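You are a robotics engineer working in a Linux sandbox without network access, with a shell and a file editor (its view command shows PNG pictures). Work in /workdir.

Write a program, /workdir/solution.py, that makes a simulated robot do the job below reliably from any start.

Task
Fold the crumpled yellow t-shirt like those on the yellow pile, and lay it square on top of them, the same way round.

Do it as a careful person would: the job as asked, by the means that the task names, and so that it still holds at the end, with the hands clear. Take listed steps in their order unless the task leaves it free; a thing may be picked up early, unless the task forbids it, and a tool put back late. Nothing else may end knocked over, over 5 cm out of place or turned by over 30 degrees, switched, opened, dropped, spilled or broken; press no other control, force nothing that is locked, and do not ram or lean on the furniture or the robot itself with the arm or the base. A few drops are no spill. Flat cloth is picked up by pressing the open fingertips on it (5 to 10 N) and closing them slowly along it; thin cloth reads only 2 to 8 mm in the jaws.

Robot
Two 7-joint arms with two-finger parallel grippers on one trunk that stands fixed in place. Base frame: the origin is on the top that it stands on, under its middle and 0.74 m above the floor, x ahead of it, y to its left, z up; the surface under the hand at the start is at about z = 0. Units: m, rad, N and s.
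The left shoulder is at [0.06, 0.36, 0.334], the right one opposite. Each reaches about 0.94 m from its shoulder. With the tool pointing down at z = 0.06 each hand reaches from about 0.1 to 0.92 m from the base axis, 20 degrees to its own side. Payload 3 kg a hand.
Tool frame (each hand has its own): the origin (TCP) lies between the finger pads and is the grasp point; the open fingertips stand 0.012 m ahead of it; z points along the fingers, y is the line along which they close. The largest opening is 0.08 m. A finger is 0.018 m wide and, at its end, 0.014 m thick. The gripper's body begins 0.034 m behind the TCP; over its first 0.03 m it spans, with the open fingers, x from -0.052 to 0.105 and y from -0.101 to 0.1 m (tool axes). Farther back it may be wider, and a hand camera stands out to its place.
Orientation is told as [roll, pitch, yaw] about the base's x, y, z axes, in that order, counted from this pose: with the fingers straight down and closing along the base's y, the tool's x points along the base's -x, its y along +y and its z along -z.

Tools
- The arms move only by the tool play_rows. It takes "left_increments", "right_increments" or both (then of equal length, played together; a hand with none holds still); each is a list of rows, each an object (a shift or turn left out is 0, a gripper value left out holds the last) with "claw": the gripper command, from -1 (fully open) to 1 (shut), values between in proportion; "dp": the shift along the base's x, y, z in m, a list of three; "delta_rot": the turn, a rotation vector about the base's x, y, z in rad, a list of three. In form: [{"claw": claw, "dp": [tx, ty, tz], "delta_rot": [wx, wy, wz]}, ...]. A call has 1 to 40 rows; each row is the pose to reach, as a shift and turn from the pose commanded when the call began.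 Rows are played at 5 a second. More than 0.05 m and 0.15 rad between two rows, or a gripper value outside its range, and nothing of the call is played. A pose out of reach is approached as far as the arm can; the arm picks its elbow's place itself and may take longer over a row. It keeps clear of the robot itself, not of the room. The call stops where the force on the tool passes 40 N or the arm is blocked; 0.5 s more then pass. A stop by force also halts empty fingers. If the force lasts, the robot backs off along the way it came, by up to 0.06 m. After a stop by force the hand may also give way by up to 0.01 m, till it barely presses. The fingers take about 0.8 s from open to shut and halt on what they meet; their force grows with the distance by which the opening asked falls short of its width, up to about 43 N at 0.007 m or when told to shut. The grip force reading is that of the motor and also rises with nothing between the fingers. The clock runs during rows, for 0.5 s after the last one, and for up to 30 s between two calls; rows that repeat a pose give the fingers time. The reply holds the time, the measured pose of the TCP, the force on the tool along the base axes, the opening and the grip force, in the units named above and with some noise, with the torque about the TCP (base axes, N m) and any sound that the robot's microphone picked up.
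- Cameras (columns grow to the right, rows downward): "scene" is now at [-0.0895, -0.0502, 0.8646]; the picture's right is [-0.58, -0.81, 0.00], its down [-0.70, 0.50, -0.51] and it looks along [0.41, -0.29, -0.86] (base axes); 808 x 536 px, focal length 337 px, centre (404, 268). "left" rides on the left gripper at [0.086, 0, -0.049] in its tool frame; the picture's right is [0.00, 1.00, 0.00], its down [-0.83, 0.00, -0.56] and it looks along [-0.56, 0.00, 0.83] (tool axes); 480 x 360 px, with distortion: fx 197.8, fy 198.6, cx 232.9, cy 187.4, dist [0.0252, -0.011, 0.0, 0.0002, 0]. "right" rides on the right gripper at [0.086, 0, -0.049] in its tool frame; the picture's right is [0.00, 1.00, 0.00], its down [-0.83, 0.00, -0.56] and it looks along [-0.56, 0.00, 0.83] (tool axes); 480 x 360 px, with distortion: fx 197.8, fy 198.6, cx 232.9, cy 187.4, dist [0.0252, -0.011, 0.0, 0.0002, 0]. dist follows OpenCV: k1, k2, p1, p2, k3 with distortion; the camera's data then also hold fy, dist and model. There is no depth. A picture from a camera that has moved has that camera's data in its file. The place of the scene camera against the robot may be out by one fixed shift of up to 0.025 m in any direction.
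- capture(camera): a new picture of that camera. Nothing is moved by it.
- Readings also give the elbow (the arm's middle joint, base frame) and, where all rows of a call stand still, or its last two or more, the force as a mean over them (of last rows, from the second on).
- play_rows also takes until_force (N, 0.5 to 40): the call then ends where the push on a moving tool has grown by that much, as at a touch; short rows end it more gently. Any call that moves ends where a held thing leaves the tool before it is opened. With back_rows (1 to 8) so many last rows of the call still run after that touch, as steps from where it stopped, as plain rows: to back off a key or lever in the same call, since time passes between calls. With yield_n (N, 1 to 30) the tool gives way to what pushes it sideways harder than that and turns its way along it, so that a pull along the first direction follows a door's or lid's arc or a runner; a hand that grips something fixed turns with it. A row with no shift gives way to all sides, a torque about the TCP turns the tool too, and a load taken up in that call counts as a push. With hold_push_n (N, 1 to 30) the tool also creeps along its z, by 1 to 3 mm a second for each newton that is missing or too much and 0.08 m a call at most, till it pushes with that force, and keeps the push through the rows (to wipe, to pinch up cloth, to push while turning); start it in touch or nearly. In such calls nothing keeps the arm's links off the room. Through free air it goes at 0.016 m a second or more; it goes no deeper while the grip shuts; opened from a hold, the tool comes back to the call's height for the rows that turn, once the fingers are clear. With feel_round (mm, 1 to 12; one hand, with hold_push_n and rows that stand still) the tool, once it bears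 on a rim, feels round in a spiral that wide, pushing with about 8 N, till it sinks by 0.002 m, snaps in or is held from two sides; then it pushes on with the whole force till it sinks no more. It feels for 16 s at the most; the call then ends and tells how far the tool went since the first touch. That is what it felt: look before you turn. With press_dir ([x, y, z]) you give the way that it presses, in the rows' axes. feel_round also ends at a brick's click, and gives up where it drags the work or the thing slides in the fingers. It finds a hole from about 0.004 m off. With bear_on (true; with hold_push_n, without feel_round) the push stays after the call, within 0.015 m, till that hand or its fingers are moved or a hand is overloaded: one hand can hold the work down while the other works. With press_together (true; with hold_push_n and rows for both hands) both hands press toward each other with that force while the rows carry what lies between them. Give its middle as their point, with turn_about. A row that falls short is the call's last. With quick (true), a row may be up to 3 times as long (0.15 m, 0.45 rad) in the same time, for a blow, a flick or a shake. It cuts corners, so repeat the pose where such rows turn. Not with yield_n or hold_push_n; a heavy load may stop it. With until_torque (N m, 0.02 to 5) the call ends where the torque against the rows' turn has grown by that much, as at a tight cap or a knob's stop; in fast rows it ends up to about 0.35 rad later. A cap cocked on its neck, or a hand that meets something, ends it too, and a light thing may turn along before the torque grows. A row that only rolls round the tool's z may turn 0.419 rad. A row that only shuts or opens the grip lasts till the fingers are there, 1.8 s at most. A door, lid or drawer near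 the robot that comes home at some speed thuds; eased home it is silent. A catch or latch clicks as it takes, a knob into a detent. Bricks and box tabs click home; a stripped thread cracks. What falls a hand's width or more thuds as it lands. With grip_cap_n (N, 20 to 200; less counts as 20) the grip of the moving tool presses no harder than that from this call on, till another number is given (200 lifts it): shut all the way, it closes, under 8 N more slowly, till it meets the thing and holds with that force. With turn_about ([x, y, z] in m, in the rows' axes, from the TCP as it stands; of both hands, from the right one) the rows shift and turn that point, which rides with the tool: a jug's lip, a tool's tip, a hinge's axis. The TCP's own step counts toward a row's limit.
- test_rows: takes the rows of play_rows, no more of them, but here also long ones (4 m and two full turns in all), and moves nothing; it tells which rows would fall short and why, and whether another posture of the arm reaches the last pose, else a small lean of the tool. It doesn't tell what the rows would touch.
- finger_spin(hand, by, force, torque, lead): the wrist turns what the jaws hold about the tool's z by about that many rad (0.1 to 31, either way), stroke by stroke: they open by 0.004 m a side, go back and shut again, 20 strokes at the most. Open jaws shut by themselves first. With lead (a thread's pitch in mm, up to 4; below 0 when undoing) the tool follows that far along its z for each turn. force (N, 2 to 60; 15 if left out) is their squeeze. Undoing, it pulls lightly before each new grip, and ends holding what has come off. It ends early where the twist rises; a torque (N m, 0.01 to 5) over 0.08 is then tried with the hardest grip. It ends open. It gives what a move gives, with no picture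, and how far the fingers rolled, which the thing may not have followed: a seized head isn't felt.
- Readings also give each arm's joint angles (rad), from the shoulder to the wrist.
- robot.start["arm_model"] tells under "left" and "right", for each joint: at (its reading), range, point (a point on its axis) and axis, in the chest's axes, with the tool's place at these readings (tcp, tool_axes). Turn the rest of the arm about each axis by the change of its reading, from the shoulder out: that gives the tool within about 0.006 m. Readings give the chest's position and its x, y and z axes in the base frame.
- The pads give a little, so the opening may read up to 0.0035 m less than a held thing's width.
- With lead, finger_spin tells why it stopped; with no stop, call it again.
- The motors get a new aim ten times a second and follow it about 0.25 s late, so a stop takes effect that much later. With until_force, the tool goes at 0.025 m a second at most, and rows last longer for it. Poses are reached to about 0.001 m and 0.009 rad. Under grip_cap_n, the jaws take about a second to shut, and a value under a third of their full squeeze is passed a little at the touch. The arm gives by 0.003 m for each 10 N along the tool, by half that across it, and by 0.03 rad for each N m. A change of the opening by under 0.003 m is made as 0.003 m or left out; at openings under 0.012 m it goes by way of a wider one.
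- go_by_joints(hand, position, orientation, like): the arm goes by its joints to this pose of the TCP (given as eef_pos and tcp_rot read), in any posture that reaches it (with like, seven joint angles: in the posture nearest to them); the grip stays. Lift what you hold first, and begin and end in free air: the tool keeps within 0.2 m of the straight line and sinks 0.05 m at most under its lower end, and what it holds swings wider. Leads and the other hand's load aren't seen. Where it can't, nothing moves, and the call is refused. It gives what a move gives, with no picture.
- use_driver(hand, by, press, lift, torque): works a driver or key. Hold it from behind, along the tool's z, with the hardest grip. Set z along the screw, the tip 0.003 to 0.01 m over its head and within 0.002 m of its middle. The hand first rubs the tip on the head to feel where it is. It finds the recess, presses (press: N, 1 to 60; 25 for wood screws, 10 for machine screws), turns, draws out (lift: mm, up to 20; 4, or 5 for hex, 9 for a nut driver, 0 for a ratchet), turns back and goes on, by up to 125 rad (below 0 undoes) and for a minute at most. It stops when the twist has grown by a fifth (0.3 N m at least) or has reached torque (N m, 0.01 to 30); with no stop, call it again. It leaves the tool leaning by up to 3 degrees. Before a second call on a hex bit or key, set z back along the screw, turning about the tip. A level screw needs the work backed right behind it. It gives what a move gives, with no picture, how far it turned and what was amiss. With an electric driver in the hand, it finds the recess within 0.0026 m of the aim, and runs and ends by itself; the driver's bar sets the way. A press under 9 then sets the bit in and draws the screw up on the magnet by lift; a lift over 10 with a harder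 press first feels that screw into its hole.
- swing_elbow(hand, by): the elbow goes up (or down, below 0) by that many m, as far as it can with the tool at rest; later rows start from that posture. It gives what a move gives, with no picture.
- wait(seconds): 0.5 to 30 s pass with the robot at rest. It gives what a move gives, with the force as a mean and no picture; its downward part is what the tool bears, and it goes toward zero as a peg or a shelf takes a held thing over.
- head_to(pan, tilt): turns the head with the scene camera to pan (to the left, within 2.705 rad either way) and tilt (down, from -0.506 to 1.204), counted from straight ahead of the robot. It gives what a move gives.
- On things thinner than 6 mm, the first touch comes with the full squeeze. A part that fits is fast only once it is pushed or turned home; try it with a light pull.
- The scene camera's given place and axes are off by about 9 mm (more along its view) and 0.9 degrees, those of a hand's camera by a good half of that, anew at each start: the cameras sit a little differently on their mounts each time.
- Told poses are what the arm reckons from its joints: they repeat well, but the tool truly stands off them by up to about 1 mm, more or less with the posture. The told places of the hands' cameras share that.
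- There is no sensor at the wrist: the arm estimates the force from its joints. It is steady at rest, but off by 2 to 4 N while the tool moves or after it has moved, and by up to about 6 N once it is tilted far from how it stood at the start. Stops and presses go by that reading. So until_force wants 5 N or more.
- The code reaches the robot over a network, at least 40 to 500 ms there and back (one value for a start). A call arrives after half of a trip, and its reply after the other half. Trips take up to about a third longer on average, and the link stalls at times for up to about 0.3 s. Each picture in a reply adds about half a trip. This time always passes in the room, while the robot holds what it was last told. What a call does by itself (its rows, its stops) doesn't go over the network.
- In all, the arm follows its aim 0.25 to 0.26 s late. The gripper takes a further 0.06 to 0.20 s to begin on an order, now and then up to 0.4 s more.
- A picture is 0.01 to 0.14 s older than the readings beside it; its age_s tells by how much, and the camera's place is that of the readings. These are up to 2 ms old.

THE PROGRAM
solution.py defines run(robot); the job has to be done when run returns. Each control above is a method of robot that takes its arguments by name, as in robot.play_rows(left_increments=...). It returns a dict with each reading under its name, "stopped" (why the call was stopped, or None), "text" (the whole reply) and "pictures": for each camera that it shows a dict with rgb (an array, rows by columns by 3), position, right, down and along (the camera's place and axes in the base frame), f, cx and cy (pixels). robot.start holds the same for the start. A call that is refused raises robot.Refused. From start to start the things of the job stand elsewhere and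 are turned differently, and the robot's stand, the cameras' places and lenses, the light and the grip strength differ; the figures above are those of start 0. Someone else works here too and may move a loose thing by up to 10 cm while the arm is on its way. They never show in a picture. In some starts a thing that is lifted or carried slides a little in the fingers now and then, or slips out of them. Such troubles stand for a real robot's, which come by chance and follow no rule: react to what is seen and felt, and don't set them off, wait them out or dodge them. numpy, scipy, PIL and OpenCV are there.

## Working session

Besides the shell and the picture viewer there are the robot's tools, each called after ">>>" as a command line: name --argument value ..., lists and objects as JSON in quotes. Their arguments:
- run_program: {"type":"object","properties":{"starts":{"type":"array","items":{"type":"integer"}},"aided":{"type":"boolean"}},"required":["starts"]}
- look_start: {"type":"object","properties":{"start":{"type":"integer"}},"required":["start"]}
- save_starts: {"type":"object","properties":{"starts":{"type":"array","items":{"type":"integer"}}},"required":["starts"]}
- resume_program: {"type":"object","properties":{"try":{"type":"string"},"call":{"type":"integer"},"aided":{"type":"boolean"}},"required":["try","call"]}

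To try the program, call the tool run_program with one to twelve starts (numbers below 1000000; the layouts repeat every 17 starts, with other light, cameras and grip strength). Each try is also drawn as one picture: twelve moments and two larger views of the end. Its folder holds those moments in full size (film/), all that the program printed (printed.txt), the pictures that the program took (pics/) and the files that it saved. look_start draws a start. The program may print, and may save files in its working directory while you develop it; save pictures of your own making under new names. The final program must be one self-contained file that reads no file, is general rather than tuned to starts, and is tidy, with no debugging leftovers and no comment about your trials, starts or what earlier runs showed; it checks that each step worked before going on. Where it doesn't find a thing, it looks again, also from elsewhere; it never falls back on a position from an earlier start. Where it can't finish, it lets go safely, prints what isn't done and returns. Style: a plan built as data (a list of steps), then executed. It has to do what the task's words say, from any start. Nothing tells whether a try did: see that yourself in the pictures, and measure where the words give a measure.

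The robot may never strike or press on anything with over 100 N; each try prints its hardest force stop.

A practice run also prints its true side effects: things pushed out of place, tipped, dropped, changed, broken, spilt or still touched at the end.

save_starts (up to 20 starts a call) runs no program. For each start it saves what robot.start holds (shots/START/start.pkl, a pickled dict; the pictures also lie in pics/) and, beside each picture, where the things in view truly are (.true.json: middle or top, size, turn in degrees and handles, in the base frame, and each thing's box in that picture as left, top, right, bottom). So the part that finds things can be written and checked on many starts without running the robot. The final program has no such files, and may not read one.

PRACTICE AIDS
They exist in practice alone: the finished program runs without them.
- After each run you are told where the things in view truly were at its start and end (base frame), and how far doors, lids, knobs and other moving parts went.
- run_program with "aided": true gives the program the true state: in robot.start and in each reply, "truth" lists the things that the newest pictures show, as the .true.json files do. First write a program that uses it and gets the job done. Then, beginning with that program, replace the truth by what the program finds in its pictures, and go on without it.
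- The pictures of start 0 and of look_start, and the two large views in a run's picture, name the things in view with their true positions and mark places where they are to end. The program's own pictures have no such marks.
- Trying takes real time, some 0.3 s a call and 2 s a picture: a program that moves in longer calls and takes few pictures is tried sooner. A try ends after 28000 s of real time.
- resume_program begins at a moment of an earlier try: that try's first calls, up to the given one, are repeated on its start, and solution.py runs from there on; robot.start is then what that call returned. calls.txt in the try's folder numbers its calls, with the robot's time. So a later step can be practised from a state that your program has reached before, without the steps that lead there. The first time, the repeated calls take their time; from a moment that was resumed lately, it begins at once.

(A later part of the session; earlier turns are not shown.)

View /workdir/pics/o.png

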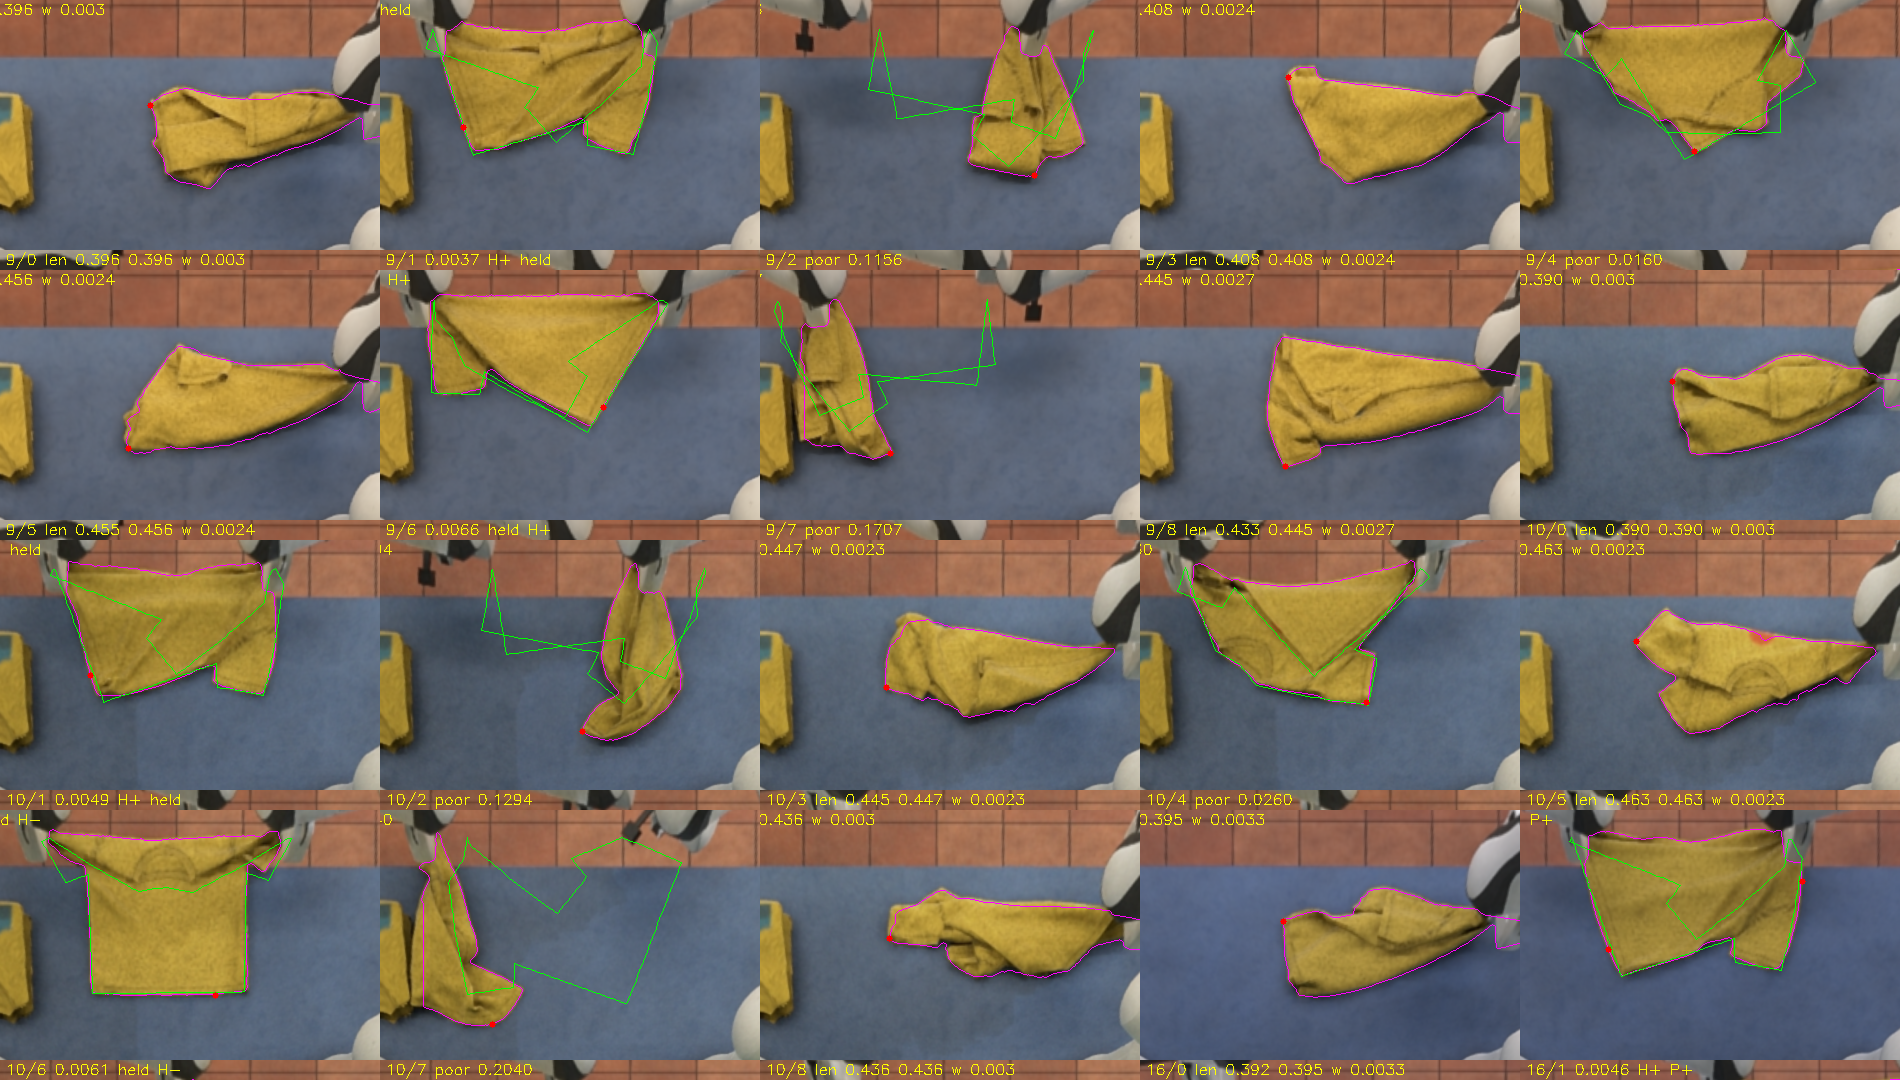

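```bash
cd /workdir && for s in 0 4 5 9 10 16; do echo start $s; grep -B2 -A0 -E "^fit" runs/010_start$s/log.txt | grep -E "T \[|^fit" | cut -c1-150; done; f(){ grep -v -E "^\s+q[lr]|capture" runs/010_start$1/log.txt | cut -c1-175 | awk "/^#$2 /,/^#$3 /"; }; f 0 34 39;  f 9 21 27; f 5 32 33; f 5 42 49
```

```text
start 0
      T [[0.291, 0.002, 0.002], [0.464, 0.062, 0.012], [0.456, -0.131, 0.033], [0.282, -0.274, 0.007]] neck [0.517, -0.343, 0.01] open 0.58 top 0.033
fit 0.011689295962214163 [[0.386, -0.126], [0.018, 0.046]] sun 0.0
      T [[0.495, 0.07, 0.016], [0.366, 0.018, 0.002], [0.467, -0.154, -0.011], [0.32, -0.188, 0.008]] neck [0.517, -0.33, 0.007] open 0.41 top 0.046
fit 0.033804641779915934 [[0.025, 0.0], [0.412, -0.0]] sun 0.0
      T [[0.408, -0.063, 0.004], [0.503, 0.098, 0.009], [0.219, -0.046, 0.003], [0.512, -0.345, 0.029]] neck [0.321, -0.284, 0.003] open 0.64 top 0.03
fit 0.004032393784370834 [[0.416, 0.136], [0.086, -0.182]] sun 0.001604
      T [[0.253, 0.001, 0.045], [0.499, 0.068, 0.015], [0.187, 0.034, 0.041], [0.448, 0.101, 0.007]] neck [0.243, -0.049, 0.002] open 0.29 top 0.071
fit 0.16553188389414064 [[0.09, 0.023], [0.475, -0.031]] sun 0.0
      T [[0.52, 0.107, 0.014], [0.3, -0.072, 0.002], [0.495, -0.334, -0.065], [0.301, -0.136, 0.005]] neck [0.47, -0.323, -0.009] open 0.49 top 0.039
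fit 0.038765679506880896 [[0.379, -0.146], [0.041, 0.145]] sun 0.0
start 4
      T [[0.309, 0.135, 0.002], [0.564, 0.21, 0.032], [0.433, -0.082, 0.001], [0.313, -0.163, 0.008]] neck [0.554, -0.231, 0.017] open 0.66 top 0.032
fit 0.005773745894248849 [[0.394, 0.117], [0.009, -0.009]] sun 0.0
      T [[0.531, 0.206, 0.023], [0.349, 0.141, 0.002], [0.396, -0.153, 0.017], [0.349, -0.075, 0.014]] neck [0.551, -0.226, 0.02] open 0.47 top 0.04
fit 0.030335673326200532 [[0.41, 0.073], [0.03, -0.059]] sun 0.0
      T [[0.656, -0.014, -0.147], [0.563, -0.227, 0.023], [0.276, -0.1, 0.008], [0.564, 0.248, 0.016]] neck [0.365, 0.141, 0.002] open 0.76 top 0.034
fit 0.0029704958621453582 [[0.081, 0.205], [0.416, -0.149]] sun 0.0
      T [[0.282, -0.228, 0.052], [0.563, -0.178, 0.022], [0.23, -0.203, 0.046], [0.383, -0.121, 0.007]] neck [0.304, -0.209, 0.001] open 0.28 top 0.05
fit 0.1505539116094836 [[0.507, -0.032], [0.119, 0.018]] sun 8.8e-05
      T [[0.564, 0.224, 0.017], [0.384, 0.055, 0.003], [0.56, -0.187, -0.092], [0.332, 0.02, 0.009]] neck [0.468, -0.199, 0.002] open 0.49 top 0.042
fit 0.022929514640517266 [[0.4, -0.169], [0.067, 0.12]] sun 0.0
start 5
      T [[0.458, 0.201, 0.003], [0.495, 0.194, 0.002], [0.412, -0.141, 0.003], [0.354, -0.089, 0.002]] neck [0.572, -0.209, 0.013] open 0.41 top 0.041
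fit 0.04089343547851121 [[0.4, -0.0], [-0.001, 0.0]] sun 0.0
      T [[0.364, 0.039, 0.017], [0.562, 0.229, 0.017], [0.266, 0.073, 0.008], [0.549, -0.205, 0.014]] neck [0.381, -0.159, 0.002] open 0.61 top 0.035
fit 0.003706890492945519 [[0.414, 0.122], [0.078, -0.176]] sun 0.000424
      T [[0.577, -0.064, 0.022], [0.563, 0.197, 0.017], [0.436, -0.117, 0.013], [0.278, -0.155, 0.01]] neck [0.52, -0.214, -0.001] open 0.44 top 0.031
fit 0.04943487302750474 [[0.473, 0.014], [0.089, -0.026]] sun 0.0
      T [[0.38, 0.04, 0.012], [0.562, 0.247, 0.016], [0.274, 0.112, 0.006], [0.562, -0.252, 0.021]] neck [0.364, -0.127, 0.002] open 0.63 top 0.038
fit 0.004491218403017411 [[0.408, -0.143], [0.079, 0.211]] sun 0.0012159999999999999
      T [[0.281, 0.248, 0.027], [0.562, 0.197, 0.017], [0.299, 0.22, 0.002], [0.463, 0.202, 0.003]] neck [0.236, 0.112, 0.002] open 0.28 top 0.065
fit 0.2506622573028637 [[-0.083, -0.02], [0.19, 0.248]] sun 0.0
start 9
      T [[0.314, 0.139, 0.012], [0.56, 0.207, 0.031], [0.555, 0.006, 0.002], [0.322, -0.172, 0.007]] neck [0.565, -0.219, 0.014] open 0.64 top 0.031
fit 0.0037175562021946906 [[0.399, -0.105], [0.015, 0.019]] sun 0.0
      T [[0.388, -0.207, 0.002], [0.339, -0.237, 0.002], [0.391, -0.136, 0.018], [0.331, -0.305, 0.001]] neck [0.568, -0.22, 0.018] open 0.32 top 0.05
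fit 0.11560157721474613 [[0.525, -0.05], [0.139, 0.024]] sun 0.0
      T [[0.314, -0.021, 0.002], [0.499, -0.225, 0.002], [0.36, -0.15, 0.007], [0.57, 0.182, -0.001]] neck [0.41, 0.096, 0.002] open 0.51 top 0.037
fit 0.016037354383952596 [[0.09, 0.198], [0.3, -0.159]] sun 0.0
      T [[0.559, -0.23, 0.018], [0.313, -0.097, 0.002], [0.382, 0.219, 0.008], [0.426, 0.024, 0.001]] neck [0.543, 0.224, -0.002] open 0.6 top 0.032
fit 0.006642241486002427 [[0.011, 0.095], [0.402, -0.15]] sun 0.0
      T [[0.387, 0.259, 0.01], [0.258, 0.065, 0.011], [0.393, 0.159, 0.027], [0.285, 0.211, 0.027]] neck [0.54, 0.226, 0.01] open 0.29 top 0.057
fit 0.17067620554398227 [[0.101, 0.017], [0.489, -0.029]] sun 0.0
start 10
      T [[0.309, 0.127, 0.02], [0.564, 0.202, 0.026], [0.621, -0.092, -0.147], [0.322, -0.197, 0.001]] neck [0.572, -0.213, 0.014] open 0.72 top 0.031
fit 0.0049314481009651795 [[0.399, -0.127], [0.026, 0.011]] sun 0.0
      T [[0.251, -0.085, 0.005], [0.344, -0.222, 0.002], [0.418, -0.161, 0.001], [0.346, -0.226, 0.014]] neck [0.571, -0.209, 0.013] open 0.3 top 0.06
fit 0.12939383335054008 [[0.507, 0.038], [0.128, -0.024]] sun 0.0
      T [[0.565, -0.217, 0.021], [0.362, -0.028, 0.006], [0.564, 0.233, 0.015], [0.29, -0.118, 0.002]] neck [0.364, 0.129, 0.003] open 0.59 top 0.03
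fit 0.02595257659605966 [[0.095, -0.198], [0.389, 0.147]] sun 0.0
      T [[0.257, -0.162, 0.015], [0.256, 0.133, 0.002], [0.564, 0.251, 0.02], [0.563, -0.226, 0.016]] neck [0.48, 0.001, 0.006] open 0.72 top 0.029
fit 0.006065324216149706 [[0.106, 0.239], [0.112, -0.23]] sun 0.0
      T [[0.261, 0.042, 0.005], [0.222, 0.251, 0.013], [0.564, 0.236, 0.021], [0.442, 0.201, 0.009]] neck [0.323, 0.217, 0.037] open 0.29 top 0.057
fit 0.20396756426746668 [[-0.06, 0.019], [0.352, 0.178]] sun 0.0
start 16
      T [[0.283, 0.126, 0.002], [0.564, 0.212, 0.019], [0.621, -0.089, -0.147], [0.305, -0.188, 0.001]] neck [0.564, -0.228, 0.015] open 0.77 top 0.03
fit 0.004586519422708777 [[0.395, -0.134], [0.02, 0.002]] sun 0.0
#34 play_rows  real 419 clock 81.3 
      l [0.4285, 0.1028, 0.0798] [-0.004, 0.004, -1.57] F[1.1, -0.6, -1.8] w0.0022 g42.9
      r [0.4283, -0.3544, 0.0799] [0.002, 0.0, 1.576] F[-0.6, 0.5, -1.1] w0.003 g9.6
      T [[0.352, -0.063, 0.005], [0.422, 0.098, 0.058], [0.148, -0.047, 0.001], [0.428, -0.344, 0.079]] neck [0.249, -0.287, 0.002] open 0.63 top 0.088
#35 play_rows  real 425 clock 82.5 
      l [0.5117, 0.1028, 0.0287] [0.003, 0.005, -1.569] F[-0.6, 2.6, -0.1] w0.0022 g43.2
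      r [0.5123, -0.3549, 0.0302] [0.002, 0.0, 1.574] F[-0.7, 0.7, 0.6] w0.003 g10.1
      T [[0.408, -0.063, 0.004], [0.503, 0.098, 0.009], [0.219, -0.046, 0.003], [0.512, -0.345, 0.029]] neck [0.321, -0.284, 0.003] open 0.64 top 0.039
fit 0.004032393784370834 [[0.416, 0.136], [0.086, -0.182]] sun 0.001604
#37 play_rows  real 453 clock 87.9 stopped in row 17 (right hand): the force on the tool passed its limit at 40 N (the readings are from after the stop); the commanded pose is
      r [0.2735, -0.2103, 0.0174] [-0.038, 0.286, -0.184] F[-0.7, -0.1, 5.4] w0.0396 g0.0
      ['stops so far: 1, the hardest at 40 N', 'stopped in row 17 (right hand): the force on the tool passed its limit at 40 N (the readings are from after the stop); the comm
      T [[0.412, -0.061, 0.005], [0.502, 0.101, 0.01], [0.227, -0.057, 0.003], [0.46, -0.329, -0.135]] neck [0.349, -0.285, 0.006] open 0.52 top 0.028
#38 play_rows  real 461 clock 89.2 
      r [0.2738, -0.21, 0.0171] [-0.047, 0.283, -0.186] F[-0.8, 0.3, 2.5] w0.0 g33.0
      ['stops so far: 1, the hardest at 40 N']
      T [[0.412, -0.064, 0.004], [0.501, 0.101, 0.009], [0.226, -0.074, 0.002], [0.459, -0.32, -0.146]] neck [0.358, -0.296, 0.005] open 0.51 top 0.028
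#39 play_rows  real 503 clock 97.7 
#21 play_rows  real 173 clock 34.2 
      l [0.3653, 0.1612, 0.0133] [0.0, 0.0, 0.313] F[-2.5, -0.7, 1.6] w0.0405 g0.1
      T [[0.596, -0.147, -0.433], [0.536, -0.153, -0.413], [0.611, -0.154, -0.177], [0.515, -0.146, -0.239]] neck [0.55, -0.216, 0.015] open 0.12 top 0.03
#22 play_rows  real 178 clock 35.3 
      l [0.3653, 0.1613, 0.0132] [0.0, 0.0, 0.313] F[-2.5, -0.8, 1.5] w0.0 g30.5
      T [[0.597, -0.159, -0.435], [0.54, -0.2, -0.415], [0.598, -0.149, -0.181], [0.508, -0.183, -0.245]] neck [0.55, -0.217, 0.015] open 0.11 top 0.03
#23 play_rows  real 222 clock 43.3 
      l [0.5602, 0.1976, 0.0304] [0.004, 0.004, -0.178] F[-3.5, -2.1, 0.8] w0.0 g29.9
      r [0.5608, -0.1971, 0.0298] [0.005, 0.004, 1.573] F[0.0, -1.7, -1.4] w0.0027 g43.2
      T [[0.388, -0.207, 0.002], [0.339, -0.237, 0.002], [0.391, -0.136, 0.018], [0.331, -0.305, 0.001]] neck [0.568, -0.22, 0.018] open 0.32 top 0.053
fit 0.11560157721474613 [[0.525, -0.05], [0.139, 0.024]] sun 0.0
#25 play_rows  real 254 clock 50.5 stopped in row 23 (right hand): the force on the tool passed its limit at 43 N (the readings are from after the stop); the commanded pose is
      l [0.4197, 0.4204, 0.2498] [0.0, 0.0, -1.569] F[-2.7, -2.1, 0.4] w0.0504 g0.0
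      r [0.2744, -0.2172, 0.0249] [-0.019, 0.295, -0.172] F[1.9, -2.2, 4.1] w0.0495 g0.1
      ['stops so far: 1, the hardest at 43 N', 'stopped in row 23 (right hand): the force on the tool passed its limit at 43 N (the readings are from after the stop); the comm
      T [[0.388, -0.206, 0.002], [0.34, -0.237, 0.002], [0.376, -0.136, 0.014], [0.33, -0.305, 0.001]] neck [0.549, -0.212, -0.021] open 0.33 top 0.053
#26 play_rows  real 264 clock 52.1 
      r [0.274, -0.2175, 0.0253] [-0.028, 0.291, -0.169] F[2.3, -1.1, -1.4] w0.0024 g42.9
      ['stops so far: 1, the hardest at 43 N']
      T [[0.389, -0.208, 0.002], [0.346, -0.244, 0.002], [0.37, -0.142, 0.016], [0.33, -0.306, 0.001]] neck [0.547, -0.209, -0.025] open 0.33 top 0.054
#27 play_rows  real 292 clock 57.7 
#32 play_rows  real 367 clock 73.8 
      l [0.5621, 0.1937, 0.0307] [0.0, 0.002, -1.568] F[0.0, 1.1, 0.3] w0.0027 g22.3
      r [0.5616, -0.1935, 0.0293] [-0.003, 0.002, -0.576] F[-0.3, -0.7, -0.9] w0.0024 g22.2
      T [[0.577, -0.064, 0.022], [0.563, 0.197, 0.017], [0.436, -0.117, 0.013], [0.278, -0.155, 0.01]] neck [0.52, -0.214, -0.001] open 0.44 top 0.031
fit 0.04943487302750474 [[0.473, 0.014], [0.089, -0.026]] sun 0.0
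#34 play_rows  real 394 clock 81.3 
      l [0.4197, 0.4201, 0.2496] [-0.003, 0.0, -1.571] F[0.9, 1.2, -0.4] w0.0504 g0.1
      r [0.2788, -0.1444, 0.0148] [-0.005, 0.0, 1.825] F[1.3, 0.1, 2.8] w0.0504 g0.1
      T [[0.477, -0.067, 0.05], [0.448, 0.192, 0.002], [0.43, -0.115, 0.012], [0.277, -0.156, 0.009]] neck [0.519, -0.207, -0.007] open 0.38 top 0.05
#35 play_rows  real 401 clock 82.8 
      r [0.2789, -0.1451, 0.0146] [-0.007, -0.002, 1.826] F[1.8, 1.0, 3.2] w0.003 g21.6
      T [[0.468, -0.068, 0.049], [0.45, 0.191, 0.002], [0.417, -0.116, 0.013], [0.281, -0.156, 0.007]] neck [0.507, -0.208, 0.002] open 0.37 top 0.049
#36 play_rows  real 433 clock 89.0 
      l [0.3998, 0.3104, 0.2405] [-0.003, 0.0, -1.571] F[1.9, 1.8, 0.1] w0.0504 g0.0
      r [0.3796, -0.3501, 0.0693] [0.037, 0.002, 1.569] F[1.5, -0.1, -1.5] w0.0029 g21.8
      T [[0.22, -0.069, 0.003], [0.403, 0.126, 0.002], [0.339, -0.017, 0.001], [0.379, -0.36, 0.062]] neck [0.375, -0.137, 0.002] open 0.43 top 0.073
#39 play_rows  real 452 clock 92.4 
      l [0.4139, 0.124, 0.0147] [-0.004, -0.002, -0.078] F[0.0, 1.2, 4.2] w0.0404 g0.0
      T [[0.22, -0.069, 0.003], [0.405, 0.128, 0.002], [0.339, -0.017, 0.001], [0.379, -0.36, 0.062]] neck [0.375, -0.137, 0.002] open 0.43 top 0.073
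#40 play_rows  real 458 clock 93.7 
      l [0.4141, 0.123, 0.0152] [-0.007, -0.004, -0.077] F[0.3, 0.6, 3.4] w0.003 g22.4
      T [[0.219, -0.07, 0.003], [0.407, 0.124, 0.002], [0.339, -0.017, 0.001], [0.379, -0.36, 0.062]] neck [0.376, -0.135, 0.002] open 0.44 top 0.073
#41 play_rows  real 498 clock 102.3 
      l [0.5368, 0.2413, 0.0398] [-0.003, -0.004, -1.572] F[-1.1, 2.0, -0.9] w0.0027 g22.0
      r [0.5362, -0.2421, 0.0391] [0.004, 0.002, 1.569] F[0.3, 1.2, 1.0] w0.0029 g21.3
      T [[0.35, 0.04, 0.012], [0.537, 0.247, 0.026], [0.247, 0.114, 0.006], [0.536, -0.252, 0.031]] neck [0.335, -0.127, 0.002] open 0.65 top 0.046
#42 play_rows  real 502 clock 103.2 
      l [0.5615, 0.2419, 0.0299] [-0.003, -0.004, -1.571] F[0.1, 3.4, -0.1] w0.0027 g22.5
      r [0.5622, -0.2421, 0.0293] [0.004, 0.002, 1.569] F[-1.0, 0.0, 0.0] w0.0029 g22.1
      T [[0.38, 0.04, 0.012], [0.562, 0.247, 0.016], [0.274, 0.112, 0.006], [0.562, -0.252, 0.021]] neck [0.364, -0.127, 0.002] open 0.63 top 0.038
fit 0.004491218403017411 [[0.408, -0.143], [0.079, 0.211]] sun 0.0012159999999999999
#44 play_rows  real 534 clock 109.7 
      r [0.3153, -0.0594, 0.0148] [0.002, -0.002, -1.323] F[-0.5, 1.2, 3.5] w0.0398 g0.0
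      T [[0.391, 0.041, 0.015], [0.562, 0.247, 0.017], [0.277, 0.106, 0.006], [0.531, -0.209, -0.119]] neck [0.386, -0.127, 0.002] open 0.54 top 0.03
#45 play_rows  real 540 clock 111.0 
      r [0.3157, -0.0588, 0.0146] [0.007, 0.0, -1.325] F[0.7, 2.2, 6.2] w0.0 g17.4
      T [[0.381, 0.035, 0.009], [0.562, 0.247, 0.017], [0.273, 0.106, 0.006], [0.536, -0.205, -0.108]] neck [0.374, -0.128, 0.002] open 0.56 top 0.03
#46 play_rows  real 587 clock 120.5 
      l [0.5617, 0.1917, 0.0304] [-0.002, 0.002, -1.571] F[0.5, 1.5, 0.2] w0.0027 g21.9
      r [0.5623, -0.1914, 0.0297] [-0.003, 0.002, -0.628] F[0.3, 1.2, -0.6] w0.0 g17.2
      T [[0.281, 0.248, 0.027], [0.562, 0.197, 0.017], [0.299, 0.22, 0.002], [0.463, 0.202, 0.003]] neck [0.236, 0.112, 0.002] open 0.28 top 0.065
fit 0.2506622573028637 [[-0.083, -0.02], [0.19, 0.248]] sun 0.0
#48 play_rows  real 616 clock 127.4 
      l [0.4195, 0.42, 0.25] [-0.003, 0.002, -1.569] F[2.6, 1.1, 2.3] w0.0503 g0.1
      r [0.1979, 0.1507, 0.0149] [-0.002, -0.004, 2.013] F[-0.9, -0.1, 3.2] w0.0503 g0.1
      T [[0.279, 0.248, 0.026], [0.498, 0.192, 0.039], [0.299, 0.22, 0.001], [0.463, 0.202, 0.003]] neck [0.236, 0.112, 0.002] open 0.27 top 0.054
#49 play_rows  real 622 clock 128.7 
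      r [0.1989, 0.1511, 0.0154] [-0.007, -0.002, 2.016] F[0.2, 1.3, 4.4] w0.003 g21.8
      T [[0.271, 0.238, 0.028], [0.496, 0.195, 0.039], [0.297, 0.219, 0.001], [0.462, 0.202, 0.003]] neck [0.233, 0.121, 0.004] open 0.25 top 0.054
#50 play_rows  real 651 clock 134.2 
      l [0.3999, 0.3103, 0.2404] [-0.003, 0.002, -1.569] F[0.2, 3.2, -0.5] w0.0503 g0.2
      r [0.3796, -0.3497, 0.0701] [0.035, 0.002, 1.569] F[-0.5, 0.9, -0.5] w0.0024 g21.7
      T [[0.394, 0.048, 0.002], [0.329, 0.036, 0.013], [0.348, -0.17, 0.043], [0.407, -0.142, 0.004]] neck [0.388, -0.367, 0.029] open 0.32 top 0.07
#53 play_rows  real 669 clock 137.5 
      l [0.3939, 0.0475, 0.0179] [-0.012, -0.005, -0.117] F[-0.5, 3.0, 11.4] w0.04 g0.1
      T [[0.394, 0.048, 0.001], [0.329, 0.036, 0.012], [0.349, -0.17, 0.043], [0.407, -0.142, 0.004]] neck [0.388, -0.367, 0.029] open 0.32 top 0.071
#54 play_rows  real 676 clock 138.8 
      l [0.3942, 0.0458, 0.0185] [-0.007, -0.005, -0.119] F[-0.3, -1.0, 10.8] w0.0025 g22.8
      T [[0.4, 0.058, 0.001], [0.33, 0.05, 0.013], [0.347, -0.166, 0.04], [0.407, -0.14, 0.001]] neck [0.391, -0.364, 0.03] open 0.32 top 0.071
#42 play_rows  real 502 clock 103.2 
      l [0.5615, 0.2419, 0.0299] [-0.003, -0.004, -1.571] F[0.1, 3.4, -0.1] w0.0027 g22.5
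      r [0.5622, -0.2421, 0.0293] [0.004, 0.002, 1.569] F[-1.0, 0.0, 0.0] w0.0029 g22.1
      T [[0.38, 0.04, 0.012], [0.562, 0.247, 0.016], [0.274, 0.112, 0.006], [0.562, -0.252, 0.021]] neck [0.364, -0.127, 0.002] open 0.63 top 0.038
fit 0.004491218403017411 [[0.408, -0.143], [0.079, 0.211]] sun 0.0012159999999999999
#44 play_rows  real 534 clock 109.7 
      r [0.3153, -0.0594, 0.0148] [0.002, -0.002, -1.323] F[-0.5, 1.2, 3.5] w0.0398 g0.0
      T [[0.391, 0.041, 0.015], [0.562, 0.247, 0.017], [0.277, 0.106, 0.006], [0.531, -0.209, -0.119]] neck [0.386, -0.127, 0.002] open 0.54 top 0.03
#45 play_rows  real 540 clock 111.0 
      r [0.3157, -0.0588, 0.0146] [0.007, 0.0, -1.325] F[0.7, 2.2, 6.2] w0.0 g17.4
      T [[0.381, 0.035, 0.009], [0.562, 0.247, 0.017], [0.273, 0.106, 0.006], [0.536, -0.205, -0.108]] neck [0.374, -0.128, 0.002] open 0.56 top 0.03
#46 play_rows  real 587 clock 120.5 
      l [0.5617, 0.1917, 0.0304] [-0.002, 0.002, -1.571] F[0.5, 1.5, 0.2] w0.0027 g21.9
      r [0.5623, -0.1914, 0.0297] [-0.003, 0.002, -0.628] F[0.3, 1.2, -0.6] w0.0 g17.2
      T [[0.281, 0.248, 0.027], [0.562, 0.197, 0.017], [0.299, 0.22, 0.002], [0.463, 0.202, 0.003]] neck [0.236, 0.112, 0.002] open 0.28 top 0.065
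fit 0.2506622573028637 [[-0.083, -0.02], [0.19, 0.248]] sun 0.0
#48 play_rows  real 616 clock 127.4 
      l [0.4195, 0.42, 0.25] [-0.003, 0.002, -1.569] F[2.6, 1.1, 2.3] w0.0503 g0.1
      r [0.1979, 0.1507, 0.0149] [-0.002, -0.004, 2.013] F[-0.9, -0.1, 3.2] w0.0503 g0.1
      T [[0.279, 0.248, 0.026], [0.498, 0.192, 0.039], [0.299, 0.22, 0.001], [0.463, 0.202, 0.003]] neck [0.236, 0.112, 0.002] open 0.27 top 0.054
#49 play_rows  real 622 clock 128.7 
```

View /workdir/runs/010_start16/film.png

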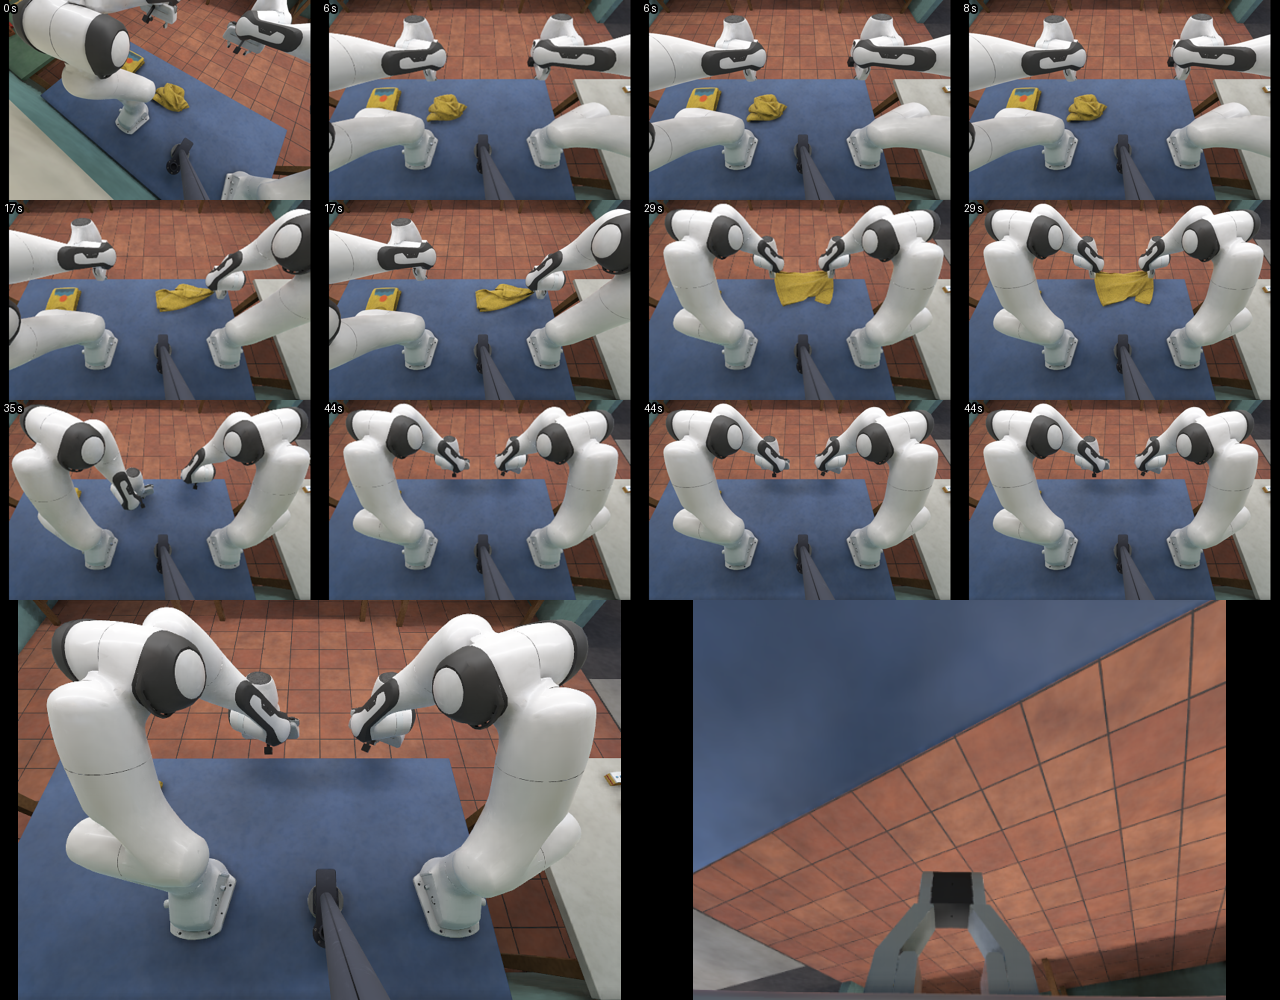

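```bash
cd /workdir && cat build.sh && wc -l src/* && cat src/motion.py
```

```text
cd /workdir && cat src/motion.py src/vision.py src/shirt.py src/dev.py src/lib.py src/exp.py > solution.py
   44 src/dev.py
    3 src/exp.py
  163 src/lib.py
  175 src/motion.py
   85 src/shirt.py
  176 src/vision.py
  646 total
import math
import time
from collections import namedtuple

import cv2
import numpy as np
from scipy import ndimage, optimize
from scipy.spatial.transform import Rotation

HANDS = ("left", "right")
OTHER = {"left": "right", "right": "left"}
SIDE = {"left": 1.0, "right": -1.0}


def unit(vector):
    vector = np.asarray(vector, float)
    return vector / max(np.linalg.norm(vector), 1e-9)


def heading(vector):
    return math.atan2(vector[1], vector[0])


def direction(angle):
    return np.array([math.cos(angle), math.sin(angle)])


def across(vector):
    """The vector turned a quarter turn to the left."""
    return np.array([-vector[1], vector[0]])


def wrap(angle, middle=0.0, period=2 * math.pi):
    return middle + (angle - middle + period / 2) % period - period / 2


# ---------------------------------------------------------------- arms

SHOULDER = {"left": np.array([0.06, 0.36, 0.334]), "right": np.array([0.06, -0.36, 0.334])}
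UPPER_ARM, FOREARM, ELBOW_OFFSET = 0.3266, 0.3928, 0.2554
WRIST_BACK, WRIST_ASIDE = 0.207, 0.088
LEAST_WRIST_REACH = 0.245       # nearer to its shoulder, the arm swings its elbow round
MOST_BACK_TILT = 0.55           # of the upper arm: a wall stands close behind the robot
INWARD_YAW = {"left": -math.pi / 2, "right": math.pi / 2}
MAX_ROWS = 40
ROW_TIME = 0.2


class Pose(namedtuple("Pose", "xy z yaw lean")):
    """A tool pose: the fingers are tipped toward the level vector lean, by its length in rad."""

    def __new__(cls, xy, z, yaw, lean=(0.0, 0.0)):
        return super().__new__(cls, np.array(xy, float), float(z), float(yaw), np.array(lean, float))

    @property
    def position(self):
        return np.append(self.xy, self.z)

    @property
    def rotation(self):
        return Rotation.from_rotvec([self.lean[1], -self.lean[0], 0.0]) * Rotation.from_rotvec([0.0, 0.0, self.yaw])

    def at(self, z):
        return Pose(self.xy, z, self.yaw, self.lean)

    def toward(self, goal, share):
        return Pose(*(here + share * (there - here) for here, there in zip(self, goal)))


def arm_posture(hand, position, leans):
    """The wrist's distance from the shoulder and the upper arm's backward tilt, for each lean of the tool."""
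    angle = np.linalg.norm(leans, axis=1, keepdims=True)
    back = np.column_stack([-leans * np.sinc(angle / math.pi), np.cos(angle)])
    flange = position + WRIST_BACK * back - SHOULDER[hand]
    aside = np.array([0.0, 0.0, 0.3]) - flange
    aside -= back * (aside * back).sum(1, keepdims=True)
    wrist = flange + WRIST_ASIDE * aside / np.linalg.norm(aside, axis=1, keepdims=True)
    reach = np.linalg.norm(wrist, axis=1)
    spread = np.arccos(np.clip((UPPER_ARM ** 2 + reach ** 2 - FOREARM ** 2) / (2 * UPPER_ARM * reach), -1, 1))
    return reach, spread + ELBOW_OFFSET - np.arccos(wrist[:, 2] / reach)


def eased(hand, pose):
    """The pose with its fingers tipped toward the robot as far as the arm needs, and its body off the table."""
    leans = pose.lean - np.outer(np.arange(0.0, 1.35, 0.005), [1.0, 0.0])
    reach, tilt = arm_posture(hand, pose.position, leans)
    cramp = np.maximum(0.0, np.maximum(LEAST_WRIST_REACH - reach, 0.3 * (tilt - MOST_BACK_TILT)))
    pose = Pose(pose.xy, pose.z, pose.yaw, leans[cramp.argmin()])
    body = pose.rotation.apply([[x, y, 0.034] for x in (0.052, -0.105) for y in (0.1, -0.1)])
    return pose.at(max(pose.z, 0.004 - body[:, 2].min()))


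def jaw_yaw(hand, closing):
    """The yaw at which the fingers close along a direction, with the camera away from the other hand."""
    return wrap(heading(closing) - math.pi / 2, 0.9 * INWARD_YAW[hand], math.pi)


class Arms:
    """Queues rows for both hands and plays them in as few calls as possible."""

    def __init__(self, robot):
        self.robot = robot
        self.state = robot.start
        self.goal = {hand: self.measured(hand) for hand in HANDS}
        self.aim = dict(self.goal)
        self.queue = []

    def measured(self, hand):
        rotation = Rotation.from_euler("xyz", self.state[hand + "_tcp_rot"])
        fingers = rotation.apply([0.0, 0.0, -1.0])
        lean = unit(fingers[:2]) * math.acos(np.clip(-fingers[2], -1, 1))
        yaw = (Pose((0, 0), 0, 0, lean).rotation.inv() * rotation).as_rotvec()[2]
        position = self.state[hand + "_eef_pos"]
        return Pose(position[:2], position[2], wrap(yaw, 0.7 * INWARD_YAW[hand]), lean)

    def width(self, hand):
        return self.state[hand + "_width"]

    def push(self, hand):
        return self.state[hand + "_ft_force"][2]

    def to(self, goals, speed=0.24, rows=1, opening=None):
        """Queues a straight move; a speed over 0.25 m/s uses the robot's long rows."""
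        start, self.goal = self.goal, {**self.goal, **goals}

        def poses(share):
            return {hand: eased(hand, start[hand].toward(self.goal[hand], share)) if hand in goals else before[hand]
                    for hand in HANDS}

        before = self.queue[-1][0] if self.queue else self.aim
        step = speed * ROW_TIME
        shares = np.linspace(0.0, 1.0, 13)
        path = [before] + [poses(share) for share in shares[1:]]
        cost = np.cumsum([0.0] + [1e-6 + max(
            max(np.linalg.norm(b[hand].position - a[hand].position) / step,
                (b[hand].rotation * a[hand].rotation.inv()).magnitude() / np.clip(2.2 * step, 0.1, 0.3))
            for hand in HANDS) for a, b in zip(path, path[1:])])
        rows = max(rows, math.ceil(cost[-1]))
        claws = {hand: float(np.clip(1.0 - gap / 0.04, -1.0, 1.0)) for hand, gap in (opening or {}).items()}
        for share in np.interp(np.arange(1, rows + 1) / rows * cost[-1], cost, shares):
            self.queue.append((poses(share), claws, speed > 0.25))
        return self

    def rest(self, seconds, opening=None):
        return self.to({}, rows=max(1, round(seconds / ROW_TIME)), opening=opening)

    def rows_for(self, hand, part):
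        aim, rows = self.aim[hand], []
        for poses, claws, _ in part:
            rows.append({"dp": (poses[hand].position - aim.position).tolist(),
                         "delta_rot": (poses[hand].rotation * aim.rotation.inv()).as_rotvec().tolist()})
            if hand in claws:
                rows[-1]["claw"] = claws[hand]
        return rows if any("claw" in row or np.abs(row["dp"] + row["delta_rot"]).max() > 1e-6 for row in rows) else None

    def play(self, **options):
        """Plays the queue; returns why it was stopped, or None."""
        queue, self.queue = self.queue, []
        for first in range(0, len(queue), MAX_ROWS):
            part = queue[first:first + MAX_ROWS]
            rows = {hand: self.rows_for(hand, part) for hand in HANDS}
            moving = [hand for hand in HANDS if rows[hand]]
            if not moving:
                self.state = self.robot.wait(seconds=max(0.5, ROW_TIME * len(part)))
                continue
            quick = {"quick": True} if any(row[2] for row in part) else {}
            self.state = self.robot.play_rows(**{hand + "_increments": rows[hand] for hand in moving}, **quick, **options)
            astray = [hand for hand in moving
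                      if np.linalg.norm(part[-1][0][hand].position - self.measured(hand).position) > 0.015]
            if self.state["stopped"] or astray:
                self.aim.update({hand: self.measured(hand) for hand in moving})
                self.goal = dict(self.aim)
                return self.state["stopped"] or "the %s hand fell short" % astray[0]
            self.aim.update({hand: part[-1][0][hand] for hand in moving})
        return None
```

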